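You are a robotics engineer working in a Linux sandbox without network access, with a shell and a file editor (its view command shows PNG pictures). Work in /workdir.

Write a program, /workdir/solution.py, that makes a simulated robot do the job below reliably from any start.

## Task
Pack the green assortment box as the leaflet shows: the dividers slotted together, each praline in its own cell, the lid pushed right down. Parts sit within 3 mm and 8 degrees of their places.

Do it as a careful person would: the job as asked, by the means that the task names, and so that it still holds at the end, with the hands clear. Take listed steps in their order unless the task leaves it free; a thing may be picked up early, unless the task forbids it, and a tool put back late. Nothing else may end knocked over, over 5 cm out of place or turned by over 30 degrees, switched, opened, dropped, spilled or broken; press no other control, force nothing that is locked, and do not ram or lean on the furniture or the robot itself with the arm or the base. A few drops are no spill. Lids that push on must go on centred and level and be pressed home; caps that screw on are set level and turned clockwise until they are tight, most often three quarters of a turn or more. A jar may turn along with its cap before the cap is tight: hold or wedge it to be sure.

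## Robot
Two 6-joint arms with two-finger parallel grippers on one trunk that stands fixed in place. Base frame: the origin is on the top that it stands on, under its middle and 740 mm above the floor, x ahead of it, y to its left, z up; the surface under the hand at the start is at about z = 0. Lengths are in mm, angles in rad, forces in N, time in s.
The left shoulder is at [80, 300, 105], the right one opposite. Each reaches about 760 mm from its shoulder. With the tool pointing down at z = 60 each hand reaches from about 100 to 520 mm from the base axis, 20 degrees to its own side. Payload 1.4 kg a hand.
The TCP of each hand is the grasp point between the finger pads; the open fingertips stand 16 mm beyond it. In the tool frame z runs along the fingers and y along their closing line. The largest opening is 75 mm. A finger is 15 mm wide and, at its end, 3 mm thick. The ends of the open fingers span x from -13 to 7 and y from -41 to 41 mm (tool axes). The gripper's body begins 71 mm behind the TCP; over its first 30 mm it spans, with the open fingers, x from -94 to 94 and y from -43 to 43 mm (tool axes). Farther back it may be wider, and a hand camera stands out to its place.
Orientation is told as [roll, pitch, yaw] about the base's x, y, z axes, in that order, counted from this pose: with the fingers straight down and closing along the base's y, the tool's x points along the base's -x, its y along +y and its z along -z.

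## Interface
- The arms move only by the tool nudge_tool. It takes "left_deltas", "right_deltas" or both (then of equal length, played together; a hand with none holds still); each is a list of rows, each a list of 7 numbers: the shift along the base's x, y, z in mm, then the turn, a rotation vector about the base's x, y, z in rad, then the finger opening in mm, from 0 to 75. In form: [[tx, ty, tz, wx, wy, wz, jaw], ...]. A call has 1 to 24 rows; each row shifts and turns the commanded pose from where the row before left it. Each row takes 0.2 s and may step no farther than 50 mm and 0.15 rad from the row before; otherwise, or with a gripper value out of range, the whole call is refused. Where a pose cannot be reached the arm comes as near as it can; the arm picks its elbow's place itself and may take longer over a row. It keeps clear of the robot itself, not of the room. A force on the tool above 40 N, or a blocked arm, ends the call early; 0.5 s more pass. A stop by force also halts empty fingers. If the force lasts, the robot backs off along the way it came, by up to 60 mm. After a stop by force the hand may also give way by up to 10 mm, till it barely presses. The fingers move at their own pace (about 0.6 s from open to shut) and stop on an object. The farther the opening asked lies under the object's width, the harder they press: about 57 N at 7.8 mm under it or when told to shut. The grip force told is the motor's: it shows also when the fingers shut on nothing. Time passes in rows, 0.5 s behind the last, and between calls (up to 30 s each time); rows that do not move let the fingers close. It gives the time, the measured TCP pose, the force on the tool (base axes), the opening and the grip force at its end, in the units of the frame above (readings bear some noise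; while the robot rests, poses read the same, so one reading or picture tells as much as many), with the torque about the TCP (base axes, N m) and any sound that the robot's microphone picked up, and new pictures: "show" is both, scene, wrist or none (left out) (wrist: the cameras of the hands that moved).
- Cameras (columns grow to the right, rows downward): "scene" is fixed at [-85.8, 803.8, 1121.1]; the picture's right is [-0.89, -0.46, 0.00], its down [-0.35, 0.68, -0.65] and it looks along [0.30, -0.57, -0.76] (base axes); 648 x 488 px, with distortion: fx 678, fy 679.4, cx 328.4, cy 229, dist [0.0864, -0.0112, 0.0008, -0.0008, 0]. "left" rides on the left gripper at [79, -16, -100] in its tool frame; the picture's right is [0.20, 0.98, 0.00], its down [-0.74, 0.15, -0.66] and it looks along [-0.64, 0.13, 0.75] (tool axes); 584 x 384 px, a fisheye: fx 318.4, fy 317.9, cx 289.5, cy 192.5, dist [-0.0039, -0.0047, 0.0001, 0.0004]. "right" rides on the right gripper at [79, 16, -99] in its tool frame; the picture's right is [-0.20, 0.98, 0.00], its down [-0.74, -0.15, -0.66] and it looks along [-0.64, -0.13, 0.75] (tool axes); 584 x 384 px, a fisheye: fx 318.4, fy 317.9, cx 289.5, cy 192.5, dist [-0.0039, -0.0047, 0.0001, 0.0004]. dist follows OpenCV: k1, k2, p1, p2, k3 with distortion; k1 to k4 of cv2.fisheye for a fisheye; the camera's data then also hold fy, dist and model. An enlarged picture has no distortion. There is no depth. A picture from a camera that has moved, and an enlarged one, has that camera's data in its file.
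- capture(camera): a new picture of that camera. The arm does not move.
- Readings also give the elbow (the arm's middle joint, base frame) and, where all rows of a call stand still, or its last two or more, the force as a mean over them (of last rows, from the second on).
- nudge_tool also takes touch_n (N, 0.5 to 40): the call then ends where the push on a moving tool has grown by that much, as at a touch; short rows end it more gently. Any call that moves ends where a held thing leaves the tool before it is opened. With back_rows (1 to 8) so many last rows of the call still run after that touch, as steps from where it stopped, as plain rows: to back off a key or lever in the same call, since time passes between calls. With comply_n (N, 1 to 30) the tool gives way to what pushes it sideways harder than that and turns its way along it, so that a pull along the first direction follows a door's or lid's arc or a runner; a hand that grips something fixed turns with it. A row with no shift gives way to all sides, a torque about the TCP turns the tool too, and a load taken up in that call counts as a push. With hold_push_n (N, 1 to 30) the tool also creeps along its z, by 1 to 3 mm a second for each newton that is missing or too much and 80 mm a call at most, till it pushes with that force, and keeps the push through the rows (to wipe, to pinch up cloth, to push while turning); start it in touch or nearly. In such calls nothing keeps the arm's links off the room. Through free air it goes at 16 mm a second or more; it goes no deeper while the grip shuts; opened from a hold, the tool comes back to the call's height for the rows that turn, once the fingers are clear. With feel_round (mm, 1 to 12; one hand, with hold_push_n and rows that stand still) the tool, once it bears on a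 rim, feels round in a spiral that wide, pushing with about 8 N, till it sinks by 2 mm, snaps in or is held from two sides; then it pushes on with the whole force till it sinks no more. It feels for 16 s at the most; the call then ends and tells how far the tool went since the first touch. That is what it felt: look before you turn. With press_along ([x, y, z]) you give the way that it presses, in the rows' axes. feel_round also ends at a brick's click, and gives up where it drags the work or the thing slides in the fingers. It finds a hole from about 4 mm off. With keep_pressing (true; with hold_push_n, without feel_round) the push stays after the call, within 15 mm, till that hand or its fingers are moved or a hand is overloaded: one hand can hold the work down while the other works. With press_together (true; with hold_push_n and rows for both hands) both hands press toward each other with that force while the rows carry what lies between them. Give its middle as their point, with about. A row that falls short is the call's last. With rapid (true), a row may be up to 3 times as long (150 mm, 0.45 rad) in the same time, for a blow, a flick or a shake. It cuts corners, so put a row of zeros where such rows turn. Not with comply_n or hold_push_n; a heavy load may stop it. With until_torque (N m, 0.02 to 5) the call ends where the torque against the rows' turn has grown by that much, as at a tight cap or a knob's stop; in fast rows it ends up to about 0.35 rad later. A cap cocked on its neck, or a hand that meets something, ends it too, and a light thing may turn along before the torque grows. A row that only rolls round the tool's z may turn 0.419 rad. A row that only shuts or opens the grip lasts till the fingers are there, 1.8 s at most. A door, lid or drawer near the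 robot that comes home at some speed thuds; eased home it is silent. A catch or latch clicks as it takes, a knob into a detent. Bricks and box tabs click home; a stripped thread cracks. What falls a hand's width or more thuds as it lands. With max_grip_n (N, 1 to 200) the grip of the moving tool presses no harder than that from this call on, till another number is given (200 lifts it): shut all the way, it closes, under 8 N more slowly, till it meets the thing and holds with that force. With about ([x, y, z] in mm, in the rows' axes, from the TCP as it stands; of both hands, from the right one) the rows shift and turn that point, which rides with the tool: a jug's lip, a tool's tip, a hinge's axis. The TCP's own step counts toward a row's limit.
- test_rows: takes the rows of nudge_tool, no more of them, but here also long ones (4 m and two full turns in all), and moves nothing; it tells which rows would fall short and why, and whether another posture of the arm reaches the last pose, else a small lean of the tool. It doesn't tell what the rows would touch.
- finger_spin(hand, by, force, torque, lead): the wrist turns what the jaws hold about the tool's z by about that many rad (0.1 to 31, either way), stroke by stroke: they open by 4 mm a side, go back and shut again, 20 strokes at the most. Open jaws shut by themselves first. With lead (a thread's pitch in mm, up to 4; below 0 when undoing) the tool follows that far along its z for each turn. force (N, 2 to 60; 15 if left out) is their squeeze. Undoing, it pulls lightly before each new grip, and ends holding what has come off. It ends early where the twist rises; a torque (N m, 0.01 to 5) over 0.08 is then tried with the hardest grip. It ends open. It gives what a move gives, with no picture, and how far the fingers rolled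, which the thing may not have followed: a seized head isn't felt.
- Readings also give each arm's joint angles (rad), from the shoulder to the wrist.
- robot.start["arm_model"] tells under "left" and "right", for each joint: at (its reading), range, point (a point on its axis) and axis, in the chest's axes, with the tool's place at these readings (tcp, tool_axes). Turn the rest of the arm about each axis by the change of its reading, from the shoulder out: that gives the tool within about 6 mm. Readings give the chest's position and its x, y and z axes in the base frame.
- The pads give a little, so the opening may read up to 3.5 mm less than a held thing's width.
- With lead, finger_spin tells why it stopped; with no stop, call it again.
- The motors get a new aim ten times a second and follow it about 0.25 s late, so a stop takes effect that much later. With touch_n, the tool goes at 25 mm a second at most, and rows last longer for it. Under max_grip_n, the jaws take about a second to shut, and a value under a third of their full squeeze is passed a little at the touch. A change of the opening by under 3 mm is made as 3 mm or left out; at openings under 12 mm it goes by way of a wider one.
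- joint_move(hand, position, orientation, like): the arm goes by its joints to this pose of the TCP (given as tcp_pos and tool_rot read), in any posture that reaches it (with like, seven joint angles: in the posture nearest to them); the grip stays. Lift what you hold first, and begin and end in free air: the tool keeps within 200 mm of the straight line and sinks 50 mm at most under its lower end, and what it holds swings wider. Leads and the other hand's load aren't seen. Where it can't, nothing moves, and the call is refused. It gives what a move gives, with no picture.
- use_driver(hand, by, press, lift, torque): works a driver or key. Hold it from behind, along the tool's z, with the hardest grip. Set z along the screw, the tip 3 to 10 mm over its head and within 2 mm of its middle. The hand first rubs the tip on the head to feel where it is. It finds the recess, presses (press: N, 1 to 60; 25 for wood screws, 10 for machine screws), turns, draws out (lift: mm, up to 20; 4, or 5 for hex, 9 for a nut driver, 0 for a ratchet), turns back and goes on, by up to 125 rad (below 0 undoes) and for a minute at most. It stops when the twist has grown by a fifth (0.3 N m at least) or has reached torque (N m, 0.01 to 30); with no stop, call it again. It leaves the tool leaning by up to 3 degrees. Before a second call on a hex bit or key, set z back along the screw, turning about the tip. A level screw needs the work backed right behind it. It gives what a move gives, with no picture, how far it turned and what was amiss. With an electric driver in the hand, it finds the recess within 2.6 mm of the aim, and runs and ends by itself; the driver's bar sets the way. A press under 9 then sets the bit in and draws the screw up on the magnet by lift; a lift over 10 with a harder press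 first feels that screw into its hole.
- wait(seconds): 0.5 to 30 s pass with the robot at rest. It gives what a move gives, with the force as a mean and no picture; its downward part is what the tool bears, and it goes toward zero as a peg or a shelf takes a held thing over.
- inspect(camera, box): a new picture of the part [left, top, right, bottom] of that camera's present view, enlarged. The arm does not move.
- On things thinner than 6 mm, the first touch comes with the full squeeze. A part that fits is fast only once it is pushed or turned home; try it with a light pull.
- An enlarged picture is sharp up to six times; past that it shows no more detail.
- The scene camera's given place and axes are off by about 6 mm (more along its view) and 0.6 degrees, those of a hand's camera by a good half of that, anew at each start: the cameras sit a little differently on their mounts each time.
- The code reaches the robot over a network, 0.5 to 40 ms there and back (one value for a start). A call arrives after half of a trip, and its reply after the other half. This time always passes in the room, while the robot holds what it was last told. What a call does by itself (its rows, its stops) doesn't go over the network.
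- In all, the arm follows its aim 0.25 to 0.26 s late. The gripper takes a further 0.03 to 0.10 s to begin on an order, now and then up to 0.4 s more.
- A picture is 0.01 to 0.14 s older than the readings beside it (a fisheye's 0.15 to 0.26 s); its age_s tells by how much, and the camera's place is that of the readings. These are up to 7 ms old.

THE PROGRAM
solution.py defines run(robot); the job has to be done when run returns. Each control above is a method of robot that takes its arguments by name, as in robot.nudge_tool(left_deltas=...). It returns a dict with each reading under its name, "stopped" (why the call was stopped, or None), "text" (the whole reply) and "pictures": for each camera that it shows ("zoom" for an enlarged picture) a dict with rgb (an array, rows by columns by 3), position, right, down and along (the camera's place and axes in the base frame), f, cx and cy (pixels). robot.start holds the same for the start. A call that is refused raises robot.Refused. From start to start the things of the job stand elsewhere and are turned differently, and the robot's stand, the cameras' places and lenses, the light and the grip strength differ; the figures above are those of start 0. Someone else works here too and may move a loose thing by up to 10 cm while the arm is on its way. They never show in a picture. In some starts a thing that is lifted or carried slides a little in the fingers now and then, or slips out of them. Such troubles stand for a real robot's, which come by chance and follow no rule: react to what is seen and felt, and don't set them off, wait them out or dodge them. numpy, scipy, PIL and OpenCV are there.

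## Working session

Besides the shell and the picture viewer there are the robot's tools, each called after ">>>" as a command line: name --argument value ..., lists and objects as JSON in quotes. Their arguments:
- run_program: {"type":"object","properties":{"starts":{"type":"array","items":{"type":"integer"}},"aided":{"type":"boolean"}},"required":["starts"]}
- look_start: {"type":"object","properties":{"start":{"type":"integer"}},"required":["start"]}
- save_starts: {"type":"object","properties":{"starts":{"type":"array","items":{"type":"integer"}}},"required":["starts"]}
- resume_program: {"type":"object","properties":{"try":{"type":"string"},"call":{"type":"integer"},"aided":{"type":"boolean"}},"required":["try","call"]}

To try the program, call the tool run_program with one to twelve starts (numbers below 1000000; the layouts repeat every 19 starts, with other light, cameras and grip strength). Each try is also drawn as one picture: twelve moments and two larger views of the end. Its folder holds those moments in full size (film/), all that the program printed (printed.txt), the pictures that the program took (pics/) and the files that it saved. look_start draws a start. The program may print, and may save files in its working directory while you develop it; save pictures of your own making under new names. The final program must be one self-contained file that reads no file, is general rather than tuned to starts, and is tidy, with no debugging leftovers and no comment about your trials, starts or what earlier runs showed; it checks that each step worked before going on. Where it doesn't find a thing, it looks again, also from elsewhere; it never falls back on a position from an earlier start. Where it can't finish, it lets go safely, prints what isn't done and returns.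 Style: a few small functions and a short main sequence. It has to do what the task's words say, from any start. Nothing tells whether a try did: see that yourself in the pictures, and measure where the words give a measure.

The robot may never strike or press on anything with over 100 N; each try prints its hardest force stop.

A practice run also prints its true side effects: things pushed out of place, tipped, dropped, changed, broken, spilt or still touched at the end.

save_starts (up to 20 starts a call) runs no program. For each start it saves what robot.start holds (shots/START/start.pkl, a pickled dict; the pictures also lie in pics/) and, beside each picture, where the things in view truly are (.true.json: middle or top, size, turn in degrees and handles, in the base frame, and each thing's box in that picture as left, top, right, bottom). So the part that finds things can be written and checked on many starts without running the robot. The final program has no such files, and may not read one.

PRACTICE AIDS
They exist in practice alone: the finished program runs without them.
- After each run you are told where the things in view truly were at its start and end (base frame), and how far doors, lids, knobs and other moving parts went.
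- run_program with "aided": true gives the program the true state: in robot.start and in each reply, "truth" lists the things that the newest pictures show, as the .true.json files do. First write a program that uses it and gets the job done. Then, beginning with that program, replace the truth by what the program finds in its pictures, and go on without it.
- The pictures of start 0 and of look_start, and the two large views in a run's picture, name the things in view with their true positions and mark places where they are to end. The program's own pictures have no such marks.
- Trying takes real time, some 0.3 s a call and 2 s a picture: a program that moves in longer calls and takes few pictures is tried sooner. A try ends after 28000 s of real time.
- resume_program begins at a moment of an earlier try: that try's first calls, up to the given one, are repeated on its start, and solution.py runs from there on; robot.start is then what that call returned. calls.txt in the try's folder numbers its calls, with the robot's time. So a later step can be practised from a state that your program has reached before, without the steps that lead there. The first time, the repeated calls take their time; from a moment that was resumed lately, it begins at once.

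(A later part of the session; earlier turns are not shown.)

```bash
cd /workdir && cat src/a_geom.py src/b_cam.py src/c_fit.py
```

```text
import copy
from dataclasses import dataclass, field

import cv2
import numpy as np
from numpy.linalg import inv, norm
from scipy.spatial import ConvexHull
from scipy.spatial.transform import Rotation


# ---------------------------------------------------------------- poses

def pose(position=(0, 0, 0), turn=(0, 0, 0)):
    """4 x 4 pose from a position and a rotation vector."""
    T = np.eye(4)
    T[:3, :3] = Rotation.from_rotvec(turn).as_matrix()
    T[:3, 3] = position
    return T


def flat(x=0, y=0, z=0, yaw=0):
    return pose((x, y, z), (0, 0, yaw))


def twist(six):
    return pose(six[:3], six[3:])


def six_of(T):
    return np.r_[T[:3, 3], Rotation.from_matrix(T[:3, :3]).as_rotvec()]


def between(A, B):
    """Shift and turn, in base axes, that take pose A to pose B."""
    return np.r_[B[:3, 3] - A[:3, 3], Rotation.from_matrix(B[:3, :3] @ A[:3, :3].T).as_rotvec()]


def moved(T, six):
    out = pose(turn=six[3:]) @ T
    out[:3, 3] = T[:3, 3] + six[:3]
    return out


def apply(T, points):
    return np.asarray(points, float) @ T[:3, :3].T + T[:3, 3]


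def unit(v):
    return v / (norm(v, axis=-1, keepdims=True) + 1e-12)


def yaw_of(T):
    return np.arctan2(T[1, 0], T[0, 0])


def tilt_of(T):
    return np.arccos(np.clip(abs(T[2, 2]), 0, 1))


DOWN = pose(turn=(0, np.pi, 0))
REACH_MM = np.array([1, 1, 1, 30, 30, 40])


# ---------------------------------------------------------------- cameras

class View:
    """A picture with the place and the lens of its camera."""

    def __init__(self, picture):
        self.rgb = picture["rgb"]
        axes = np.array([picture["right"], picture["down"], picture["along"]]).T
        self.pose = pose(picture["position"], Rotation.from_matrix(axes).as_rotvec())
        self.focal = np.array([picture["f"], picture.get("fy", picture["f"])])
        self.centre = np.array([picture["cx"], picture["cy"]])
        self.model, self.dist = picture.get("model"), picture.get("dist")
        self.size = np.array(self.rgb.shape[1::-1])
        self.soft = cv2.GaussianBlur(self.rgb.astype(np.float32) / 255, (0, 0), 0.7)
        self.screens = []

    @property
    def eye(self):
        return self.pose[:3, 3]

    def relative_to(self, T):
        view = copy.copy(self)
        view.pose, view.screens = inv(T) @ self.pose, [(shape, inv(T) @ at, margin) for shape, at, margin in self.screens]
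        return view

    def behind(self, screens):
        """The same view, with more that blocks it: shapes with their poses and margins."""
        view = copy.copy(self)
        view.screens = self.screens + screens
        return view

    def project(self, X):
        k = self.dist
        if self.model == "fisheye":
            r = np.hypot(X[..., :1], X[..., 1:2]) + 1e-9
            angle = np.arctan2(r, X[..., 2:])
            xy = X[..., :2] / r * angle * np.polyval([*k[::-1], 1], angle ** 2)
        else:
            xy = X[..., :2] / np.maximum(X[..., 2:], 1)
            if k is not None:
                xy = xy * np.polyval([k[1], k[0], 1], (xy ** 2).sum(-1, keepdims=True))
        return xy * self.focal + self.centre

    def pixels(self, points):
        return self.project((np.asarray(points, float) - self.eye) @ self.pose[:3, :3])


def sample(image, pixels):
    grid = pixels.reshape(-1, pixels.shape[-2], 2).astype(np.float32)
    out = cv2.remap(image, grid[..., 0], grid[..., 1], cv2.INTER_LINEAR, borderMode=cv2.BORDER_REPLICATE)
    return out.reshape(pixels.shape[:-1] + image.shape[2:])


# ---------------------------------------------------------------- fitting shapes to pictures

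class Shape:
    """Convex solids and samples along their edges; smooth edges show only on the outline."""

    def __init__(self, solids, edges=(), smooth=(), density=2.0, tint=None, counts=None):
        self.tint = tint
        self.corners = np.vstack(solids)
        self.planes = [np.unique(ConvexHull(solid).equations.round(5), axis=0) for solid in solids]
        lines = np.array([*edges, *smooth], float).reshape(-1, 2, 3)
        lengths = norm(lines[:, 1] - lines[:, 0], axis=1)
        self.counts = counts = np.maximum(1, density * lengths ** 0.5).astype(int) if counts is None else counts
        line = np.repeat(np.arange(len(lines)), counts)
        share = np.concatenate([(np.arange(n) + 0.5) / n for n in counts] + [[]])[:, None]
        first, last = lines[line].transpose(1, 0, 2)
        self.points, self.tangents = first + share * (last - first), unit(last - first)
        self.spans, self.sharp = np.minimum(lengths / counts, 4)[line], line < len(edges)

    def hides(self, eye, points, margin=-0.03):
        hidden = np.zeros(len(points), bool)
        for planes in self.planes:
            near = planes[:, :3] @ eye + planes[:, 3] - margin
            far = points @ planes[:, :3].T + planes[:, 3] - margin
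            share = near / (near - far + 1e-12)
            enter = np.where(near > 0, np.where(far < 0, share, 2), 0).max(1)
            leave = np.where((near <= 0) & (far > 0), share, 1).min(1)
            hidden |= enter < leave
        return hidden


def in_sight(view, points):
    pixels = view.pixels(points)
    free = (pixels > 3).all(1) & (pixels < view.size - 4).all(1)
    for shape, T, margin in view.screens:
        free &= ~shape.hides(apply(inv(T), view.eye), apply(inv(T), points), margin)
    return free


def contour(shape, T, view):
    """The edge samples in sight, a direction across each (outward on the outline), and which are outline."""
    eye = apply(inv(T), view.eye)
    seen = np.flatnonzero(in_sight(view, apply(T, shape.points)) & ~shape.hides(eye, shape.points))
    points = shape.points[seen]
    across = unit(np.cross(shape.tangents[seen], points - eye))
    ahead, behind = (shape.hides(eye, eye + 3 * (points + d * across - eye)) for d in (0.15, -0.15))
    shows = shape.sharp[seen] | (ahead != behind)
    return seen[shows], np.where(ahead[:, None], -across, across)[shows], (ahead != behind)[shows]


def edge_clues(shape, T, view, reach):
    """For each edge sample: how it moves with the pose, and offsets (mm) and weights of picture edges near it."""
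    seen, across, outline = contour(shape, T, view)
    if len(seen) < 3:
        return np.zeros((0, 6)), np.zeros((0, 4)), np.zeros((0, 4)), np.zeros((0, 1), bool)
    points = shape.points[seen]
    pixels = view.pixels(apply(T, points))
    shifts = np.stack([view.pixels(apply(T, points + 0.1 * d)) - pixels for d in np.eye(3)], -1) / 0.1
    runs = np.einsum("nij,nj->ni", shifts, shape.tangents[seen]) * shape.spans[seen, None]
    normals = unit(runs)[:, ::-1] * [1, -1]
    gradient = np.einsum("ni,nij->nj", normals, shifts)
    scale = (gradient * across).sum(1, keepdims=True)
    normals, gradient, scale = normals * np.sign(scale), gradient / scale, abs(scale)
    half = int(2 * reach * scale.max()) + 5
    steps = np.arange(-half, half + 1)
    profile = np.mean([sample(view.soft, (pixels + share * runs)[:, None] + normals[:, None] * steps[:, None])
                       for share in np.linspace(-0.4, 0.4, 5)], axis=0)
    slope = norm(np.gradient(profile, axis=1), axis=2)
    before, here, after = slope[:, :-2], slope[:, 1:-1], slope[:, 2:]
    offsets = (steps[1:-1] + 0.5 * (before - after) / np.minimum(before - 2 * here + after, -1e-9)) / scale
    weights = (here >= before) * (here > after) * here ** 2 / (here ** 2 + (2 * np.percentile(slope, 30) + 0.008) ** 2)
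    if shape.tint is not None:
        tint = np.pad(np.log(profile + 0.03) @ shape.tint, ((0, 0), (2, 2)), "edge")
        inside, outside = tint[:, :-6], tint[:, 6:]
        level = np.minimum(inside, outside) - np.percentile(tint.max(1), 70)
        weights = weights * np.clip(np.where(outline[:, None], inside - outside - 0.1, level + 0.5) / 0.25, 0.1, 1)
    best = np.argsort(-weights * np.exp(-0.5 * (offsets / (1.5 * reach)) ** 2), axis=1)[:, :4]
    offsets, weights = (np.take_along_axis(a, best, 1) for a in (offsets, weights))
    return np.hstack([gradient, np.cross(points, gradient)]), np.clip(offsets, -99, 99), weights, outline[:, None]


def fit(shape, guess, T, views, doubt):
    """Pose near the guess at which the shape's edges lie on the pictures' edges, and the share that does."""
    stiff, random = np.diag(np.power(doubt, -2.0)), np.random.default_rng(0)
    for reach in (5, 2, 1, 0.6):
        J, offsets, weights, outline = map(np.vstack, zip(*(edge_clues(shape, T, view, reach) for view in views)))
        if len(J) < 8:
            return T, 0.0
        prior = -six_of(inv(guess) @ T)
        spread = inv(J.T @ J / len(J) / reach ** 2 * 8 + stiff)
        x = random.multivariate_normal(np.zeros(6), spread, 48 if reach > 1.5 else 8)
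        x[0] = 0
        for width in np.geomspace(0.35, 0.12, 8) * reach + 0.05:
            like = weights * np.exp(-0.5 * ((offsets - (x @ J.T)[..., None]) / width) ** 2)
            share = like / (like.sum(2, keepdims=True) + 0.3) * 0.2 / width ** 2
            x = np.linalg.solve((J.T * share.sum(2)[:, None]) @ J + stiff,
                                ((share * offsets).sum(2) @ J + stiff @ prior)[..., None])[..., 0]
        score = 0.2 * np.log(like.sum(2) + 0.3).sum(1) - 0.5 * ((x - prior) ** 2 @ np.diag(stiff))
        T = T @ twist(x[score.argmax()])
    match = (weights * (abs(offsets - (J @ x[score.argmax()])[:, None]) < 0.3)).max(1)
    note("parts", match.mean(), match[outline[:, 0]].sum() / (outline.sum() + 1))
    return T, (match.mean() + match[outline[:, 0]].sum() / (outline.sum() + 1)) / 2


def best_fit(shape, guess, views, doubt, enough):
    """Fits from scattered starts until two agree on a good pose. None if there is no good pose."""
    random, found = np.random.default_rng(1), []
    for attempt in range(10):
        start = guess @ twist(random.uniform(-1, 1, 6) * doubt * min(attempt / 3, 1) * [1, 1, 1, .4, .4, .6])
        found.append(fit(shape, guess, start, views, doubt))
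        T, quality = max(found, key=lambda result: result[1])
        if quality > enough and sum(norm(six_of(inv(T) @ other) * REACH_MM) < 1 for other, _ in found) > 1:
            break
    note("fit", shape, guess, T, views, quality, attempt)
    return T if quality > enough else None


def looks(image, part):
    """Colour and edge strength of a picture, in terms that change little with the light."""
    tint = part.shape.tint
    log = np.log(image + 0.05).astype(np.float32)
    colour = log @ np.float32(np.eye(3) - 0.27 if tint is None else tint[:, None])
    slope = sum((cv2.Sobel(log, -1, dx, 1 - dx) ** 2).sum(2) for dx in (0, 1))
    edges = cv2.GaussianBlur(slope / (slope + 2), (0, 0), 0.8)
    return np.dstack([colour, edges * part.edge_weight])


def likely_places(part, view, around, radius):
    """Poses at which the picture, laid flat at the height of the part's top, looks most like the part's sketch."""
    step, middle = part.grain, flat(*around[:2], around[2] + part.top)
    span = np.arange(-radius, radius, step)
    grid = apply(middle, np.stack(np.meshgrid(span, span, [0]), -1)[:, :, 0])
    sharpness = step * view.focal[0] / norm(view.eye - middle[:3, 3])
    plan = sample(cv2.GaussianBlur(view.soft, (0, 0), 0.4 * sharpness), view.pixels(grid))
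    plan, sketch = looks(plan, part), looks(part.sketch / 255, part)
    free = in_sight(view, grid[::4, ::4].reshape(-1, 3)).reshape(grid[::4, ::4].shape[:2])
    free = cv2.resize(np.uint8(free), plan.shape[:2]) > 0
    if not free.any():
        return []
    plan[~free] = np.median(plan[free], axis=0)
    plan += np.random.default_rng(0).normal(0, 0.03, plan.shape).astype(np.float32)
    found = []
    for yaw in np.radians(np.arange(0, 180 if part.symmetric else 360, part.yaw_step)):
        turn = cv2.getRotationMatrix2D((radius / step, radius / step), np.degrees(yaw), 1)
        turned = cv2.warpAffine(plan, turn, plan.shape[:2], borderMode=cv2.BORDER_REPLICATE)
        score = cv2.matchTemplate(turned, sketch, cv2.TM_CCOEFF_NORMED)
        for _ in range(3):
            _, best, _, at = cv2.minMaxLoc(score)
            cv2.circle(score, at, int(20 / step), -1, -1)
            shift = (at + np.array(sketch.shape[1::-1]) / 2 - 0.5) * step - radius
            found.append((best, middle @ flat(0, 0, -part.top, yaw) @ flat(*shift)))
    places = []
    for score, T in sorted(found, key=lambda item: -item[0]):
        if score > 0.25 and all(norm(T[:3, 3] - other[:3, 3]) > 20 for _, other in places):
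            places.append((score, T))
    return [T for _, T in places[:4]]
```

```bash
cd /workdir && cat src/c_shapes.py src/d_arm.py
```

```text
# ---------------------------------------------------------------- the parts

LID_TOP = 31.9


def ring(half_x, half_y, z):
    return np.array([[half_x, half_y, z], [-half_x, half_y, z], [-half_x, -half_y, z], [half_x, -half_y, z]])


def sides(corners):
    return [(corners[k - 1], corners[k]) for k in range(len(corners))]


def box_shape():
    rings = [ring(63.5, 44.46, 0), ring(63.5, 44.46, 4.15), ring(59.15, 40.15, 4.15), ring(59.15, 40.15, 20.15),
             ring(58.15, 39.15, 21.15), ring(56.73, 37.63, 21.15), ring(56.13, 37.03, 20.55), ring(56.13, 37.03, 4.2)]
    walls = [np.vstack([r[[k - 1, k]] for r in rings[2:]]) for k in range(4)]
    uprights = [edge for k in (0, 2, 6) for edge in zip(rings[k], rings[k + 1])]
    return Shape([np.vstack(rings[:2])] + walls, sum(map(sides, rings), uprights))


FINGER = [(16, -5.3, 6.7, -0.05, 2.85), (-10.4, -27.4, 6.7, 0.65, 7.6), (-30, -45.6, 7.1, 2.1, 15.4),
          (-47.5, -61.5, 7, 3.1, 23), (-75, -72, 10, 3, 33)]


def finger_shape(gap):
    """Both fingers and the gripper's body in the tool frame, with the edges of the fingers' ends."""
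    solids, edges = [np.vstack([ring(22, 48, -68), ring(22, 48, -100)]) - [3, 0, 0]], []
    for way in (1, -1):
        rings = [np.array([(x, way * (gap / 2 + y), z) for x, y in ((x0, y0), (x1, y0), (x1, y1), (x0, y1))])
                 for z, x0, x1, y0, y1 in FINGER]
        solids += [np.vstack(pair) for pair in zip(rings, rings[1:])]
        edges += sides(rings[0]) + [*zip(rings[0], rings[1]), *zip(rings[1], rings[2])]
    return Shape(solids, edges, density=4)


def lid_shape():
    foot, top = ring(63, 43.85, 0), ring(63, 43.85, LID_TOP)
    bow = [(a * x, y, LID_TOP + z) for x, z in ((23, 0), (29, 5), (29, 14), (21, 19)) for a in (1, -1) for y in (9, -9)]
    ribbon = [((a * x0, b * y0, z0), (a * x1, b * y1, LID_TOP)) for a in (1, -1) for b in (1, -1)
              for x0, y0, z0, x1, y1 in ((63, 6.13, 0, 63, 6.13), (30, 6.13, LID_TOP, 63, 6.13),
                                         (6.13, 43.85, 0, 6.13, 43.85), (6.13, 10, LID_TOP, 6.13, 43.85))]
    return Shape([np.vstack([foot, top]), np.array(bow)], sides(foot) + sides(top) + [*zip(foot, top)] + ribbon)


def divider_shape(long, foot=0.0):
    """A divider from the height foot up: the long one has two notches above, the short one has one below."""
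    def mirror(points):
        return [(-x, z) for x, z in points[::-1]]

    def faces(points):
        return [np.array([(x, y, z) for x, z in points]) for y in (-1.1, 1.1)]

    if long:
        half = [(55.5, foot), (55.5, 17), (21.85, 17), (20.42, 15), (20.42, 8.45), (17.78, 8.45), (17.78, 15), (16.35, 17)]
        pieces = [half[1:5] + [(55.5, 8.45)], half[5:] + mirror(half[5:]), [half[0], (55.5, 8.45), (-55.5, 8.45), (-55.5, foot)]]
    else:
        half = [(1.3, 8.6), (1.3, foot), (36.5, foot), (36.5, 17)]
        pieces = [half + [(1.3, 17)], [(36.5, 17), (36.5, 8.6), (-36.5, 8.6), (-36.5, 17)]]
    front, back = faces(half + mirror(half))
    solids = [np.vstack(faces(piece)) for piece in pieces + [mirror(pieces[0])]]
    return Shape(solids, sides(front) + sides(back) + [*zip(front, back)], tint=np.array([-0.7, 1.7, -1]))


def praline_outline(kind):
    def circle(count):
        return np.exp(2j * np.pi * np.arange(count) / count)

    def rounded(corners, radius, count):
        bend = np.exp(1j * np.pi / len(corners) * np.linspace(-1, 1, count))
        return (corners[:, None] * (1 + radius / abs(corners[0]) * bend)).ravel()

    turn = np.angle(circle(24))
    points = {
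        "dark": rounded((8.95 + 8.95j) * circle(4), 3.05, 4),
        "white": circle(32) * (12.75 + 0.7 * (circle(32) ** 8).real),
        "raspberry": 13 * np.sin(turn) ** 3 + 0.8125j * (np.cos(np.outer(turn, range(5))) @ [2.5, 13, -5, -2, -1]),
        "pistachio": rounded(11.95 * circle(6), 1.75, 2),
        "orange": 13 * circle(24),
        "violet": 14.5 * np.cos(turn) + 11.5j * np.sin(turn),
    }[kind]
    return np.c_[points.real, points.imag]


def praline_shape(kind):
    foot, top = (np.insert(praline_outline(kind), 2, z, axis=1) for z in (0, 23.75))
    bars = [] if kind == "raspberry" else [np.linspace(*edge, 8) for bar in BARS for edge in sides(bar)[::2]]
    marks = [piece for line in bars for piece in zip(line, line[1:])] + [edge for bar in BARS for edge in sides(bar)[1::2] if bars]
    return Shape([np.vstack([foot, top])], sides(foot) + sides(top) + marks, [*zip(foot, top)], 1.5)


TABLE, WOOD, TRAY = (195, 190, 185), (190, 150, 95), (180, 175, 165)
GREEN, PINK, GOLD, BROWN, CREAM = (75, 95, 75), (205, 150, 160), (185, 160, 55), (55, 38, 30), (205, 205, 190)
PRALINES = {"dark": (BROWN, GOLD), "white": (CREAM, BROWN), "raspberry": ((165, 45, 50), None),
            "pistachio": ((130, 160, 75), CREAM), "orange": ((190, 120, 30), BROWN), "violet": ((115, 80, 155), CREAM)}
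BARS = [np.array([(x + side + 2.05 * end, 7.1 * end, 24.3) for side, end in ((-.73, -1), (.73, -1), (.73, 1), (-.73, 1))])
        for x in (-4.5, 0, 4.5)]
FLOOR, RIM, PITCH = 4.2, 21.15, 38.2


@dataclass(eq=False)
class Part:
    """A thing of the job. Its frame is at the middle of its underside."""
    name: str
    shape: Shape
    base: float             # height at which it stands before it is packed
    top: float              # height of the face that the sketch shows
    patches: list           # the sketch: outlines with their colours,
    ground: tuple           # on this colour,
    grain: float            # at so many mm a pixel
    yaw_step: float         # degrees between the turns at which the sketch is tried
    edge_weight: float
    enough: float           # share of its edges that a picture has to show
    symmetric: bool = True
    place: np.ndarray = None    # its pose in the box
    tips: float = 0         # height of the fingertips when they grip it
    grips: tuple = ((0, 0),)    # where the fingers may take it
    width: float = 0        # between the fingers
    squeeze: float = 0      # N
    contents: list = field(default_factory=list)
    seen: dict = field(default_factory=dict)    # last pose by each arm's own readings

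    def __post_init__(self):
        half = (abs(self.patches[0][0][:, :2]).max(0) / self.grain).astype(int) + 5
        sketch = np.full((*(8 * half[::-1] + 4), 3), self.ground, np.uint8)
        for outline, colour in self.patches:
            cv2.fillPoly(sketch, [np.int32((outline[:, :2] / self.grain + half + 0.5) * 4)], colour)
        self.sketch = cv2.GaussianBlur(cv2.resize(sketch, None, fx=0.25, fy=0.25, interpolation=cv2.INTER_AREA), (0, 0), 0.7)


def make_box():
    return Part("box", box_shape(), 0, 14, [(ring(63, 45, 0), GREEN)], TABLE, 2.5, 8, 0.2, 0.55,
                tips=11, grips=((0, 38.6), (0, -38.6)), width=3, squeeze=12)


def make_lid():
    patches = [(ring(63, 44, 0), GREEN), (ring(63, 6, 0), PINK), (ring(6, 44, 0), PINK), (ring(29, 9, 0), PINK)]
    return Part("lid", lid_shape(), 10, LID_TOP, patches, (160, 140, 115), 2, 6, 1.0, 0.55,
                place=flat(z=FLOOR), tips=LID_TOP + 2.5, width=16, squeeze=25)


def make_divider(long, place):
    return Part("long divider" if long else "short divider", divider_shape(long), 5, 13,
                [(ring(55.5 if long else 36.5, 2.5, 0), GOLD)], WOOD, 1.5, 4, 0, 0.52,
                place=place, tips=8.5, grips=((0, 0),) if long else ((18, 0), (-18, 0)), width=2.2, squeeze=20)


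def make_praline(kind, place):
    body, bars = PRALINES[kind]
    outline = praline_outline(kind)
    return Part(kind + " praline", praline_shape(kind), 4, 24, [(outline, body)] + [(bar, bars) for bar in BARS if bars],
                TRAY, 0.9, 10, 1.2, 0.6, bars is not None, place, tips=15.5, width=np.ptp(outline[:, 1]), squeeze=4)


# ---------------------------------------------------------------- arms

PLAY = np.array([10, 28, 20, 23, 19, 15]) * 1e-3    # how far a joint's command must lead before it moves
LEAN = np.array([0, -2, -7, 1, 0, 0]) * 1e-3        # where the middle of that play lies, under the arm's weight
YIELD = np.array([.33, .55, .5, .45, .35, .42])     # the share of a short further lead that it then follows
WEIGHT = np.array([1, 1, .6, 30, 30, 50])           # mm of miss for each mm and rad
CRUISE = 112
TIP = 16


class Trouble(Exception):
    pass


class Arm:
    """One arm with its camera. All poses are in the frame of this arm's own readings."""

    def __init__(self, robot, side):
        self.robot, self.side = robot, side
        model = robot.start["arm_model"][side]
        chest = np.array(robot.start["chest position"])
        joints = [j for j, axis in enumerate(model["axis"]) if norm(axis) > 0.5]
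        self.home = np.array(model["at"])[joints]
        self.limits = np.array(model["range"])[joints].T + [[0.005], [-0.005]]
        self.pivots = np.array(model["point"])[joints] + chest
        self.axes = unit(np.array(model["axis"])[joints])
        self.home_pose = pose(model["tcp"] + chest, Rotation.from_matrix(np.array(model["tool_axes"]).T).as_rotvec())
        self.breakaway = 1.4 * PLAY + [-LEAN, LEAN]
        self.jaw, self.load, self.held = 75.0, None, None
        self.read(robot.start)
        self.lens = View(robot.start["pictures"][side])
        self.mount = inv(self.tool) @ self.lens.pose

    def forward(self, q):
        T, pivots, axes = np.eye(4), [], []
        for pivot, axis, angle in zip(self.pivots, self.axes, q - self.home):
            pivots.append(apply(T, pivot))
            axes.append(T[:3, :3] @ axis)
            T = T @ pose(pivot, axis * angle) @ pose(-pivot)
        T = T @ self.home_pose
        return T, np.vstack([np.cross(axes, T[:3, 3] - pivots).T, np.transpose(axes)])

    def bearing(self, point):
        return np.arctan2(*(point[:2] - self.pivots[0, :2])[::-1])

    def joints_for(self, T, spare=1.5 * PLAY):
        """Joint angles for a pose. Where a joint's range ends, the tool leans and keeps its position."""
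        low, high = self.limits + [spare, -spare]
        q = np.r_[-self.bearing(T[:3, 3]), self.home[1:]]
        for _ in range(30):
            here, jacobian = self.forward(q)
            miss, jacobian = between(here, T) * REACH_MM, jacobian * REACH_MM[:, None]
            wanted = q + np.linalg.lstsq(jacobian, miss, rcond=None)[0]
            blocked = (q <= low) & (wanted < low) | (q >= high) & (wanted > high)
            step = np.linalg.lstsq(jacobian * ~blocked, miss, rcond=None)[0]
            q = np.clip(q + step / max(1, abs(step).max() / 0.5), low, high)
            if abs(step).max() < 1e-4:
                break
        return q

    def read(self, reply):
        self.reply = reply
        turn = Rotation.from_euler("xyz", reply[self.side + "_tool_rot"]).as_rotvec()
        self.tool = pose(reply[self.side + "_tcp_pos"], turn) @ DOWN
        self.q = self.joints_for(self.tool, -5 * PLAY)
        self.gap = reply[self.side + "_finger_gap"]

    def reset_aim(self):
        """Commands the present pose outright, so that later rows count from a known aim."""
        self.aim = self.tool
        self.read(self.robot.joint_move(hand=self.side, position=self.reply[self.side + "_tcp_pos"],
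                                        orientation=self.reply[self.side + "_tool_rot"],
                                        like=self.reply[self.side + "_joint angles"]))

    def play(self, path, **options):
        rows = []
        for q in path:
            T = self.forward(np.clip(q, *self.limits))[0]
            step = between(self.aim, T)
            count = int(max(norm(step[:3]) / 49, norm(step[3:]) / 0.148)) + 1
            rows += [[*map(float, step / count), float(self.jaw)]] * count
            self.aim = T
        for first in range(0, len(rows), 24):
            self.read(self.robot.nudge_tool(**{self.side + "_deltas": rows[first:first + 24]}, **options))
            if self.reply["stopped"] or "out of reach" in self.reply["text"]:
                note("stopped", self)
                self.reset_aim()
                return False
        return True

    @property
    def slack(self):
        """The offset of the joints' commands at which they rest most safely."""
        return (self.breakaway[1] - self.breakaway[0]) / 2

    def travel(self, *goals, pace=28):
        """Through the poses, each joint's command leading by its play."""
        path, q = [], self.q
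        for goal in goals:
            start, q = q, self.joints_for(goal)
            count = int(max(norm(self.forward(q)[1][:3] @ (q - start)) / pace, abs(q - start).max() / 0.12)) + 1
            lead = LEAN / 2 + 0.85 * PLAY * np.clip((q - start) / 0.004, -1, 1)
            path += list(np.linspace(start, q, count + 1)[1:] + lead)
        return self.play(path + [path[-1], q + LEAN])

    def settle(self, goal, within, taps=8):
        """Taps the joints toward a near pose, learning how hard a tap each one needs."""
        if norm(between(self.tool, goal) * WEIGHT) > 7:
            self.travel(goal, pace=10)
        target = self.joints_for(goal)
        for _ in range(taps):
            start, jacobian = self.q, self.forward(self.q)[1] * WEIGHT[:, None]
            wish = (target - start) * (abs(target - start) * norm(jacobian, axis=0) > 0.4 * within)
            if norm(jacobian @ (target - start)) < within or not wish.any():
                break
            which = (wish > 0).astype(int), np.arange(6)
            tap = np.sign(wish) * (self.breakaway[which] + np.minimum(0.8 * abs(wish) / YIELD, 2 * PLAY))
            rest = self.slack + np.clip(wish, -PLAY, PLAY) / 2
            if not self.play([start + np.where(wish, tap, rest), start + rest]):
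                break
            short = (0.8 * wish - (self.q - start)) * np.sign(wish) / YIELD
            self.breakaway[which] = np.clip(self.breakaway[which] + np.clip(0.35 * short, -0.15 * PLAY, 0.15 * PLAY),
                                            0.6 * PLAY, 2.3 * PLAY)

    def fly(self, goal):
        """Up clear of everything, across, and down to the goal."""
        if norm(between(self.tool, goal)[:2]) < 25 and abs(between(self.tool, goal)[5]) < 0.3:
            return self.travel(goal)
        return self.travel(*(flat(z=CRUISE - T[2, 3]) @ T for T in (self.tool, goal) if T[2, 3] < CRUISE - 8), goal)

    def fingers(self, opening, squeeze=20):
        self.jaw = opening
        self.play([self.q + self.slack] * 6, max_grip_n=squeeze)

    def holds(self):
        return self.load is not None and max(self.load.width - 4.5, 0.7) < self.gap < self.load.width + 3

    def press(self, force):
        rows = [[0, 0, 0, 0, 0, 0, float(self.jaw)]] * 15
        self.read(self.robot.nudge_tool(**{self.side + "_deltas": rows}, hold_push_n=force, press_along=[0, 0, -1]))
        note("pressed", self.reply["text"], self.tool[:3, 3], self.aim[:3, 3])
        self.reset_aim()
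        note("reset", self.tool[:3, 3], self.reply[self.side + "_contact_force"])

    def wrist(self, T):
        return abs(self.joints_for(T)[5])

    def reach(self, spot):
        return norm(spot - self.pivots[0, :2])

    def look(self, points=None):
        """The whole view of the hand's camera, or an enlargement of the part that shows these points."""
        self.lens.pose = self.tool @ self.mount
        if points is None:
            picture = self.robot.capture(camera=self.side)["pictures"][self.side]
        else:
            pixels = self.lens.pixels(points)
            corner = np.clip(pixels.min(0) - 25, 0, self.lens.size - 60)
            box = np.r_[corner, np.clip(pixels.max(0) + 25, corner + 60, self.lens.size)]
            picture = self.robot.inspect(camera=self.side, box=[int(v) for v in box])["pictures"]["zoom"]
        view = View(picture)
        view.pose, view.screens = self.lens.pose, [(finger_shape(self.gap), self.tool, 0.8)]
        note("look", self, view)
        return view

    def calibrate(self):
        """Finds where the camera truly sits, from where it sees the fingers."""
        self.reset_aim()
        fingers = finger_shape(self.gap)
        view = self.look(apply(self.tool, fingers.points))
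        view.screens = []
        seen = best_fit(fingers, self.tool, [view], np.array([3, 3, 3, .005, .005, .005]), 0.5)
        if seen is None:
            raise Trouble(f"the {self.side} camera does not show the fingers")
        self.mount = inv(seen) @ self.tool @ self.mount
```

```bash
cd /workdir && cat src/e_job.py src/f_main.py dev/rec.py dev/m_lid.py dev/s.sh
```

```text
# ---------------------------------------------------------------- finding things

LOOSE = np.array([7, 7, 7, .06, .06, .08])
CLOSE = np.array([3, 3, 3, .025, .025, .03])
PINCHED = np.array([4, 3, 4, .025, .09, .03])
HALF_TURN = flat(yaw=np.pi)
RACK = Shape([np.vstack([ring(90, 40, -5), ring(90, 40, 3.5)])])
FARTHEST = 380      # the hand keeps this side of the leaflet while it searches


def above(T, height):
    return flat(z=height) @ T


def flavour(view, T):
    """The kind of praline whose colour the top of the one at T has."""
    top = sample(view.soft, view.pixels(apply(T, np.vstack([ring(r, 0.7 * r, 24) for r in (3, 6.5, 7.5, 8.5)]))))
    colour = np.log((np.median(top, axis=0) + 0.03) / (np.percentile(view.soft, 70, axis=(0, 1)) + 0.03))
    off = {kind: colour - np.log((np.array(body) + 8) / np.add(TRAY, 8)) for kind, (body, _) in PRALINES.items()}
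    note("colour", colour, {kind: round(norm(off[kind] - 0.7 * off[kind].mean()), 2) for kind in off})
    return min(off, key=lambda kind: norm(off[kind] - 0.7 * off[kind].mean()))


def look_at(arm, part, guess, doubt=LOOSE, hunt=False):
    """The part's pose from an enlarged picture of the place where it should be, or None."""
    view = arm.look(apply(guess, part.shape.corners * (1 + 0.5 * hunt)))
    if hunt:
        guess = (likely_places(part, view, guess[:3, 3], np.ptp(part.shape.corners[:, 0]) / 2 + 40) or [guess])[0]
    screens = [(RACK, guess, 0)] if "divider" in part.name else [(p.shape, guess @ p.place, 0.5) for p in part.contents]
    T = best_fit(part.shape, guess, [view.behind(screens)], doubt, part.enough)
    if T is None or "praline" in part.name and flavour(view, T) not in part.name:
        return None
    part.seen[arm.side] = T
    return T


def hover(arm, spot, height, short):
    """Stands the hand so far short of the spot, which its camera then sees between the fingers."""
    spot = np.r_[min(spot[0], FARTHEST), spot[1]]
    arm.fly(flat(*spot, height, arm.bearing(spot)) @ flat(-min(short, arm.reach(spot) - 150)) @ DOWN)


def find(arm, part, hint, avoid=None):
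    """Looks down on the arm's side of the table, nearest the hint first, till it has the part's pose."""
    spots = [np.array([x, y + arm.pivots[0, 1]]) for x in (190, 270, 350) for y in (-300, -150, 0, 150, 300)]
    spots = [spot for spot in spots if 120 < arm.reach(spot) < 440 and abs(spot[1]) < 500]
    for spot in [hint[:2]] + sorted(spots, key=lambda spot: norm(spot - hint[:2])):
        hover(arm, spot, 150, 70)
        for guess in likely_places(part, arm.look(), [*spot, part.base], 200)[:3]:
            if avoid is not None and norm(guess[:2, 3] - avoid[:2, 3]) < 60 or guess[0, 3] > FARTHEST + 90:
                continue
            hover(arm, guess[:2, 3], 120, 25)
            T = look_at(arm, part, guess, hunt=True)
            if T is not None and tilt_of(T) < 0.3 and abs(T[2, 3] - part.base) < 28:
                return T
    raise Trouble(f"the {part.name} is nowhere to be seen")


# ---------------------------------------------------------------- picking up

def grip_on(arm, part, T):
    """The tool's pose in the part's frame: at the nearest grip, whichever way round suits the wrist."""
    grip = min((flat(*at, part.tips + TIP) for at in part.grips), key=lambda grip: arm.reach((T @ grip)[:2, 3]))
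    return min(grip @ DOWN, grip @ HALF_TURN @ DOWN, key=lambda grip: arm.wrist(T @ grip))


def take(arm, part, T):
    """Comes down on the part, looking again on the way, and grips it."""
    grip, depth = grip_on(arm, part, T), part.shape.corners[:, 2].max() - part.tips
    arm.jaw = part.width + 40
    arm.fly(above(T @ grip, depth + 36))
    T = look_at(arm, part, T, hunt="praline" in part.name)
    if T is None:
        return False
    grip = grip_on(arm, part, T)
    arm.jaw = part.width + 11
    arm.settle(above(T @ grip, depth + 16), 2)
    arm.settle(above(T @ grip, min(depth, 10) + 5), 1.2)
    T = look_at(arm, part, T, CLOSE)
    if T is None:
        return False
    for height, within in ((min(depth, 10) + 2, 1.2), (4, 1.5), (0, 0.8)):
        arm.settle(above(T @ grip, height), within)
    arm.load, arm.held = part, inv(arm.tool) @ T
    arm.fingers(0, part.squeeze)
    note("gripped", arm, part, grip)
    if not arm.holds():
        let_go(arm)
    return arm.holds()


def lift(arm, height):
    arm.travel(above(arm.tool, 8), pace=4)
    arm.travel(above(arm.tool, height - 8), pace=15)


def let_go(arm):
    wider = 4 if "praline" in arm.load.name else 9
    arm.fingers(arm.load.width + wider)
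    arm.load = None
    lift(arm, 30)


def park(arm):
    arm.fly(flat(270, arm.pivots[0, 1] * 0.9, 135) @ DOWN)


# ---------------------------------------------------------------- the box

def draw_near(arm, box):
    """Pinches a wall of the box and draws it to where both arms reach it."""
    if take(arm, box, box.seen[arm.side]):
        centre = (arm.tool @ arm.held)[:2, 3]
        goal = flat(*(np.clip(centre, [205, -45], [205, 45]) - centre)) @ arm.tool
        arm.travel(above(arm.tool, 4), above(goal, 4), pace=12)
        arm.settle(goal, 1.5)
        box.seen[arm.side] = arm.tool @ arm.held
        let_go(arm)


def locate_box(arms, box):
    """Has each arm find the box, after drawing it nearer if one of them can't work at it."""
    hint = np.array([260, 0])
    for arm in arms:
        park(arm)
    for _ in range(3):
        for arm in arms:
            hint = find(arm, box, hint)[:2, 3]
            park(arm)
        free = [arm for arm in arms if arm.load is None]
        if max(arm.reach(hint) for arm in arms) < 392:
            return
        arm = min(free, key=lambda arm: arm.reach(hint))
        draw_near(arm, box)
        hint = box.seen[arm.side][:2, 3]
        park(arm)


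def watch(arm, box):
    """Stands the hand beside the box so that its camera sees it from the side."""
    centre = box.seen[arm.side][:2, 3]
    way = -np.sign(arm.pivots[0, 1])
    arm.jaw = 75
    arm.fly(flat(*centre, 0, 2 * way) @ flat(-220, 50 * way, 115)
            @ pose(turn=(0, -0.5, 0)) @ flat(yaw=-way * np.pi / 2) @ DOWN)
    return look_at(arm, box, box.seen[arm.side], 2 * LOOSE) is not None


def gauge(hands, box, part, T):
    """Pose of the part in the box's frame, near T, from both hands' cameras; None if they don't show it.

    Each camera is placed by the larger of the two things, then the smaller is fitted to both pictures."""
    arm, poses = hands[0], {box: np.eye(4), part: T, **{other: other.place for other in box.contents}}
    large, small = (part, box) if part.name == "lid" else (box, part)
    fingers = inv(box.seen[arm.side]) @ arm.tool

    def all_but(thing):
        return [(other.shape, at, 0.7) for other, at in poses.items() if other is not thing]

    views = {}
    for hand in hands:
        B = box.seen[hand.side]
        view = hand.look(apply(B, np.vstack([box.shape.corners, apply(T, part.shape.corners)]))).relative_to(B)
        view.screens += [(finger_shape(arm.gap), fingers, 2)] * (hand is not arm)
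        found = best_fit(large.shape, poses[large], [view.behind(all_but(large))], LOOSE, large.enough)
        if found is None:
            note("inbox", arm, part, None)
            return None
        views[hand] = view.relative_to(found @ inv(poses[large]))
        if hand is arm and arm.load is small:
            poses[small], fingers = inv(found) @ T, inv(found) @ fingers
    found = best_fit(small.shape, poses[small], [view.behind(all_but(small)) for view in views.values()],
                     PINCHED if small is part else LOOSE, 0.45)
    if found is None:
        note("inbox", arm, part, None)
        return None
    poses[small] = found
    for hand, view in views.items():
        box.seen[hand.side] = hand.lens.pose @ inv(view.pose) @ poses[box]
    T = inv(poses[box]) @ poses[part]
    if arm.load:
        arm.held = inv(arm.tool) @ box.seen[arm.side] @ T
    note("inbox", arm, part, T)
    return T


def misfit(part, T, goal):
    """How far any corner of the part is from the goal: sideways and in height."""
    off = apply(T, part.shape.corners) - apply(goal, part.shape.corners)
    return norm(off[:, :2], axis=1).max(), abs(off[:, 2]).max()


def tool_for(arm, box, height):
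    """The tool's pose that holds its load so high over its place."""
    return box.seen[arm.side] @ above(arm.load.place, height) @ inv(arm.held)


def lower_in(hands, box):
    """Lines the load up over its place and lowers it in stages, starting anew where it catches."""
    arm, part, stage = hands[0], hands[0].load, 0
    stages = (19.5, 14, 6, 1)
    within, lag = (1.5, 3) if "praline" in part.name else (0.8, 2.2)
    for _ in range(30):
        T = gauge(hands, box, part, inv(box.seen[arm.side]) @ arm.tool @ arm.held)
        if T is None:
            return False
        side, up = misfit(part, T, above(part.place, stages[stage]))
        note("stage", stage, side, up)
        if up > lag or side > (within if stage == 0 else 2.8):
            stage = 0
        elif stage == len(stages) - 1 or part.name == "lid" and stage == 1:
            return True
        else:
            stage += 1
        now = T[2, 3] - FLOOR
        if stage == 0:
            if now > 26 or now < 18:
                arm.settle(tool_for(arm, box, 25 if now > 26 else 21), 1.5)
            arm.settle(tool_for(arm, box, stages[0]), 0.7 * within)
        else:
            for height in np.linspace(now, stages[stage], 3 + (stage == 1))[1:]:
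                arm.settle(tool_for(arm, box, height), within if stage == 1 else 1.2, 4)
    return False


def put_in(hands, box):
    arm, part = hands[0], hands[0].load
    if arm.wrist(tool_for(arm, box, 0)) > np.pi / 2:
        if part.symmetric:
            part.place = part.place @ HALF_TURN
        else:
            box.seen = {side: B @ HALF_TURN for side, B in box.seen.items()}
    arm.fly(tool_for(arm, box, 42))
    if not lower_in(hands, box):
        raise Trouble("lower")
    if part.name == "lid":
        for height in (11, 8, 5, 2):
            arm.settle(tool_for(arm, box, height), 1.2, 3)
            note("down", height, between(tool_for(arm, box, height), arm.tool)[:3])
        gauge(hands, box, part, inv(box.seen[arm.side]) @ arm.tool @ arm.held)
        arm.press(28)
        gauge(hands, box, part, inv(box.seen[arm.side]) @ arm.tool @ arm.held)
    elif "divider" in part.name:
        arm.travel(tool_for(arm, box, -3), pace=3)
    let_go(arm)
    arm.jaw = 75
    arm.travel(above(arm.tool, 25))
    gauge(hands, box, part, part.place)


def steps(left, right):
    """The leaflet's order: who packs what."""
    yield left, make_divider(True, flat(z=FLOOR))
    for x in (-PITCH / 2, PITCH / 2):
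        yield left, make_divider(False, flat(x, 0, FLOOR, np.pi / 2))
    for kind, column, row in (("raspberry", 1, 1), ("white", 0, 1), ("dark", -1, 1),
                              ("pistachio", -1, -1), ("orange", 0, -1), ("violet", 1, -1)):
        yield right, make_praline(kind, flat(column * PITCH, row * PITCH / 2, FLOOR))
    yield left, make_lid()


def run(robot):
    left, right = Arm(robot, "left"), Arm(robot, "right")
    left.calibrate()
    right.calibrate()
    box = make_box()
    locate_box([right, left], box)
    hints = {left: np.array([260, 270]), right: np.array([280, -250])}
    working = None
    for arm, part in steps(left, right):
        note("STEP", part.name)
        hands = [left, right] if arm is left else [right]
        if arm is not working:
            park(left), park(right)
            if arm is left:
                note("watch", watch(right, box))
        working = arm
        for _ in range(4):
            T = find(arm, part, hints[arm], box.seen[arm.side])
            hints[arm] = T[:2, 3]
            if take(arm, part, T):
                break
        else:
            raise Trouble("take")
        lift(arm, 40)
        put_in(hands, box)
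        box.contents.append(part)
    park(left)
    park(right)
import pickle, time, traceback, sys, io
np.set_printoptions(precision=2,suppress=True,linewidth=170)
DBG={'n':0,'ims':[],'r':None}
def d6(x): return np.r_[x[:3],np.degrees(x[3:])].round(1)
def note(kind,*a):
    r=DBG['r']; tag=f'[{len(r.log)-1}]'
    if kind=='look': a[1].idx=DBG['n']; a[1].side=a[0].side; DBG['n']+=1
    elif kind=='parts': DBG.setdefault('parts',{})[round((a[0]+a[1])/2,6)]=a
    elif kind=='fit':
        shape,guess,T,views,q,att=a
        print(tag,'fit',len(shape.points),[getattr(v,'idx',-1) for v in views],'q %.2f'%q,'(%.2f %.2f)'%DBG.get('parts',{}).get(round(q,6),(0,0)),'tries',att+1,'d',d6(six_of(inv(guess)@T)),'at',T[:3,3].round())
        for v in views:
            k,_,o=contour(shape,T,v); DBG['ims'].append((getattr(v,'idx',-1),q,v.pixels(apply(T,shape.points[k])).astype(np.float32),o))
        DBG.setdefault('fits',[]).append((len(shape.points),guess,T,q,[(getattr(v,'idx',-1),v.pose,[(len(s.points),t,m) for s,t,m in v.screens]) for v in views]))
    elif kind=='stopped': print(tag,'STOPPED',a[0].reply['stopped'],[l[:150] for l in a[0].reply['text'].split('\n') if 'reach' in l],a[0].tool[:3,3],'gap',a[0].gap)
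    elif kind=='gripped': A=a[0]; print(tag,'gripped',a[1].name,'gap',A.gap,'F',A.reply[A.side+'_grasp_force'],'held err',d6(six_of(a[2]@A.held)))
    elif kind=='inbox':
        A,P,T=a; print(tag,'in box' if A.load else 'FINAL '+P.name,None if T is None else d6(six_of(inv(P.place@(HALF_TURN if (inv(P.place)@T)[0,0]<0 else np.eye(4)))@T)),'held',d6(six_of(A.held@DOWN@(HALF_TURN if (A.held@DOWN)[0,0]<0 else np.eye(4)))),'F',A.reply[A.side+'_contact_force'],'gap',A.gap)
    elif kind=='colour': print(tag,'colour',a[0],[(k,float(v)) for k,v in sorted(a[1].items(),key=lambda x:x[1])[:2]])
    elif kind=='final': print(tag,'FINAL',a[0].name,None if a[1] is None else d6(six_of(inv(a[2])@a[1])))
    else: print(tag,kind,*[round(x,2) if isinstance(x,float) else x for x in a])
class Rec:
    def __init__(s,robot):
        s.r=robot; s.log=[('start',{},robot.start)]; s.start=robot.start; s.Refused=robot.Refused; DBG['r']=s
    def __getattr__(s,n):
        f=getattr(s.r,n)
        def g(**k):
            o=f(**k); s.log.append((n,k,o))
            for l in o['text'].split('\n'):
                if any(w in l for w in ('sound','heard','thud','click','slid','left the','reach')): print(f'[{len(s.log)-1}] TEXT',l[:200])
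            return o
        return g
    def save(s): pickle.dump(s.log,open('log.pkl','wb')); pickle.dump((DBG['ims'],DBG.get('fits')),open('fits.pkl','wb'))
_run=run
def run(robot):
    r=Rec(robot); out=sys.stdout; buf=sys.stdout=io.StringIO()
    try: _run(r)
    except Exception: print(traceback.format_exc()[-700:])
    r.save(); sys.stdout=out; open('full.txt','w').write(buf.getvalue()); print('\n'.join(l[:140] for l in buf.getvalue().split('\n') if any(w in l for w in ('STOPPED','TEXT','Trouble','Error','not done','one:')))[-600:])


def steps(left, right):
    """The leaflet's order: who packs what."""
    yield left, make_divider(True, flat(z=FLOOR))
    for x in (-PITCH / 2, PITCH / 2):
        yield left, make_divider(False, flat(x, 0, FLOOR, np.pi / 2))
    for kind, column, row in (("raspberry", 1, 1), ("white", 0, 1), ("dark", -1, 1),
                              ("pistachio", -1, -1), ("orange", 0, -1), ("violet", 1, -1)):
        yield right, make_praline(kind, flat(column * PITCH, row * PITCH / 2, FLOOR))
    yield left, make_lid()


def run(robot):
    left, right = Arm(robot, "left"), Arm(robot, "right")
    left.calibrate()
    right.calibrate()
    box = make_box()
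    locate_box([right, left], box)
    hints = {left: np.array([260, 270]), right: np.array([280, -250])}
    working = None
    for arm, part in list(steps(left, right))[-1:]:
        note("STEP", part.name)
        hands = [left, right] if arm is left else [right]
        if arm is not working:
            park(left), park(right)
            if arm is left:
                note("watch", watch(right, box))
        working = arm
        for _ in range(4):
            T = find(arm, part, hints[arm], box.seen[arm.side])
            hints[arm] = T[:2, 3]
            if take(arm, part, T):
                break
        else:
            raise Trouble("take")
        lift(arm, 40)
        put_in(hands, box)
        box.contents.append(part)
    park(left)
    park(right)
#!/bin/bash
# condensed log
grep -v -E "\] (fit|colour|stage|TEXT)" /workdir/runs/$1*/full.txt | sed -E 's/ +/ /g; s/ F \[.*gap/ gap/; s/\[ /[/g; s/ \]/]/g; s/-?0\. /0 /g' | cut -c1-${2:-130}
```

```bash
cd /workdir && for s in 3 1 12; do echo == $s; dev/s.sh 018_start$s 220 | tail -32; done; ls runs/018_start1 runs/018_start1/film
```

```text
== 3
[75] in box [-0.4 0 18.7 0.1 -0.3 0.1] held [-0.1 0.1 50.6 0 -0.2 0.1] gap 16.3
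[85] in box [0.8 -0.8 13.1 0 -0.1 -0.] held [0 0.1 50.7 0 0.2 0.] gap 16.3
[86] down 11 [-0.22 0.73 -0.]
[87] down 8 [-0.58 0.24 -0.1]
[88] down 5 [0.67 -0.26 1.29]
[90] down 2 [0.11 -0.65 0.89]
[92] in box [-0.6 -0.6 3. -0.1 0.5 -0.] held [-0.1 0.1 50.7 -0.1 0.1 0.] gap 16.3
[93] pressed time: 92.4
left_tcp_pos: [278.1, 4.9, 50.6]
left_tool_rot: [-0.035, -0.03, -1.227]
left_contact_force: [1.7, -2.7, 25.7]
left_mean force: [2.7, -3.82, 16.45]
left_wrist_torque: [0.03, 0.18, -0.01]
left_finger_gap: 16.3
left_grasp_force: 21.4
left_joint angles: [0.948, 0.539, 0.0, 1.429, 1.154, 1.529, -0.278]
left_elbow: [151.1, 172.9, 331.0]
right_tcp_pos: [326.3, -225.8, 113.5]
right_tool_rot: [0.485, -0.001, 0.426]
right_contact_force: [-0.6, 0.2, -0.5]
right_mean force: [-1.04, 0.23, -0.98]
right_wrist_torque: [-0.06, -0.05, -0.06]
right_finger_gap: 75.0
right_grasp_force: 0.0
right_joint angles: [0.065, 0.312, 0.0, 1.59, 1.422, 1.119, -0.405]
right_elbow: [160.9, -294.0, 355.9]
left joints allow a turn about the tool's z of: [1.745, -2.443]
chest position: [0.1, 0.1, 104.9]
chest axes: [[1.0, 0.0, 0.0002], [0.0, 1.0, 0.0], [-0.0002, 0.0, 1.0]] [278.1 4.9 50.6] [280.53 3. 63.32]
[94] reset [279.6 3.7 53.4] [1.9, -1.2, 4.5]
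[96] in box [0.6 -0.4 -1.8 -0.2 1.6 0.] held [2.1 -0.4 49.1 0.8 3.1 -0.1] gap 16.3
[102] FINAL lid [0.5 0.8 0 0.2 0.2 0.] held [2.1 -0.4 49.1 0.8 3.1 -0.1] gap 74.8
== 1
/workdir/runs/018_start12/full.txt:[61] in box [0.1 0 18.5 0 0.1 -0.2] held [-1.5 0 51.1 0.1 -0.6 -0.1] gap 16.4
/workdir/runs/018_start12/full.txt:[66] in box [-1. 0.1 15.1 0 0.2 -0.2] held [-1.5 0 51.1 0.2 -0.6 -0.1] gap 16.4
/workdir/runs/018_start12/full.txt:[67] down 11 [0.19 -0.05 1.41]
/workdir/runs/018_start12/full.txt:[68] down 8 [-0.32 0.83 -0.39]
/workdir/runs/018_start12/full.txt:[70] down 5 [0.56 -0.1 1.7]
/workdir/runs/018_start12/full.txt:[72] down 2 [0.85 -0.42 0.4]
/workdir/runs/018_start12/full.txt:[74] in box [0.9 -0.2 2.8 0.1 -0.6 -0.1] held [-1.5 0 51.1 0.1 -0.7 -0.1] gap 16.4
/workdir/runs/018_start12/full.txt:[75] pressed time: 77.7
/workdir/runs/018_start12/full.txt:left_tcp_pos: [302.7, 7.6, 53.4]
/workdir/runs/018_start12/full.txt:left_tool_rot: [-0.016, -0.015, -0.804]
/workdir/runs/018_start12/full.txt:left_contact_force: [1.2, -1.5, 25.7]
/workdir/runs/018_start12/full.txt:left_mean force: [3.32, -4.28, 16.25]
/workdir/runs/018_start12/full.txt:left_wrist_torque: [0.05, -0.14, 0.03]
/workdir/runs/018_start12/full.txt:left_finger_gap: 16.4
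/workdir/runs/018_start12/full.txt:left_grasp_force: 21.1
/workdir/runs/018_start12/full.txt:left_joint angles: [0.864, 0.602, 0.0, 1.321, 1.203, 1.557, 0.059]
/workdir/runs/018_start12/full.txt:left_elbow: [169.8, 171.0, 322.9]
/workdir/runs/018_start12/full.txt:right_tcp_pos: [355.1, -209.9, 113.6]
/workdir/runs/018_start12/full.txt:right_tool_rot: [0.489, -0.005, 0.422]
/workdir/runs/018_start12/full.txt:right_contact_force: [-0.2, 0.2, -0.3]
/workdir/runs/018_start12/full.txt:right_mean force: [-0.34, 0.15, -0.85]
/workdir/runs/018_start12/full.txt:right_wrist_torque: [-0.07, -0.05, -0.05]
/workdir/runs/018_start12/full.txt:right_finger_gap: 75.1
/workdir/runs/018_start12/full.txt:right_grasp_force: 0.0
/workdir/runs/018_start12/full.txt:right_joint angles: [0.099, 0.422, 0.0, 1.436, 1.445, 1.108, -0.363]
/workdir/runs/018_start12/full.txt:right_elbow: [188.0, -286.9, 345.9]
/workdir/runs/018_start12/full.txt:left joints allow a turn about the tool's z of: [2.094, -2.094]
/workdir/runs/018_start12/full.txt:chest position: [0.1, -0.1, 105.0]
/workdir/runs/018_start12/full.txt:chest axes: [[1.0, 0.0, 0.0003], [0.0, 1.0, 0.0], [-0.0003, 0.0, 1.0]] [302.7 7.6 53.4] [304.47 7.55 63.03]
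/workdir/runs/018_start12/full.txt:[76] reset [303.2 6.9 56.5] [-0.7, -0.3, 0.5]
/workdir/runs/018_start12/full.txt:[78] in box [-0.5 -0.2 0.2 -0.3 -0.1 -0.] held [0.9 -0.1 50.5 0.4 2.6 -0.1] gap 16.4
/workdir/runs/018_start12/full.txt:[84] FINAL lid [-0.3 -0.6 0.7 -0.4 0 0.] held [0.9 -0.1 50.5 0.4 2.6 -0.1] gap 75.1
== 12
[61] in box [0.1 0 18.5 0 0.1 -0.2] held [-1.5 0 51.1 0.1 -0.6 -0.1] gap 16.4
[66] in box [-1. 0.1 15.1 0 0.2 -0.2] held [-1.5 0 51.1 0.2 -0.6 -0.1] gap 16.4
[67] down 11 [0.19 -0.05 1.41]
[68] down 8 [-0.32 0.83 -0.39]
[70] down 5 [0.56 -0.1 1.7]
[72] down 2 [0.85 -0.42 0.4]
[74] in box [0.9 -0.2 2.8 0.1 -0.6 -0.1] held [-1.5 0 51.1 0.1 -0.7 -0.1] gap 16.4
[75] pressed time: 77.7
left_tcp_pos: [302.7, 7.6, 53.4]
left_tool_rot: [-0.016, -0.015, -0.804]
left_contact_force: [1.2, -1.5, 25.7]
left_mean force: [3.32, -4.28, 16.25]
left_wrist_torque: [0.05, -0.14, 0.03]
left_finger_gap: 16.4
left_grasp_force: 21.1
left_joint angles: [0.864, 0.602, 0.0, 1.321, 1.203, 1.557, 0.059]
left_elbow: [169.8, 171.0, 322.9]
right_tcp_pos: [355.1, -209.9, 113.6]
right_tool_rot: [0.489, -0.005, 0.422]
right_contact_force: [-0.2, 0.2, -0.3]
right_mean force: [-0.34, 0.15, -0.85]
right_wrist_torque: [-0.07, -0.05, -0.05]
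right_finger_gap: 75.1
right_grasp_force: 0.0
right_joint angles: [0.099, 0.422, 0.0, 1.436, 1.445, 1.108, -0.363]
right_elbow: [188.0, -286.9, 345.9]
left joints allow a turn about the tool's z of: [2.094, -2.094]
chest position: [0.1, -0.1, 105.0]
chest axes: [[1.0, 0.0, 0.0003], [0.0, 1.0, 0.0], [-0.0003, 0.0, 1.0]] [302.7 7.6 53.4] [304.47 7.55 63.03]
[76] reset [303.2 6.9 56.5] [-0.7, -0.3, 0.5]
[78] in box [-0.5 -0.2 0.2 -0.3 -0.1 -0.] held [0.9 -0.1 50.5 0.4 2.6 -0.1] gap 16.4
[84] FINAL lid [-0.3 -0.6 0.7 -0.4 0 0.] held [0.9 -0.1 50.5 0.4 2.6 -0.1] gap 75.1
runs/018_start1:
calls.txt
film
film.png
fits.pkl
full.txt
log.pkl
pics
printed.txt
solution.py

runs/018_start1/film:
00_0s.png
01_13s.png
02_20s.png
03_33s.png
04_44s.png
05_59s.png
06_64s.png
07_76s.png
08_88s.png
09_98s.png
10_104s.png
11_110s.png
```

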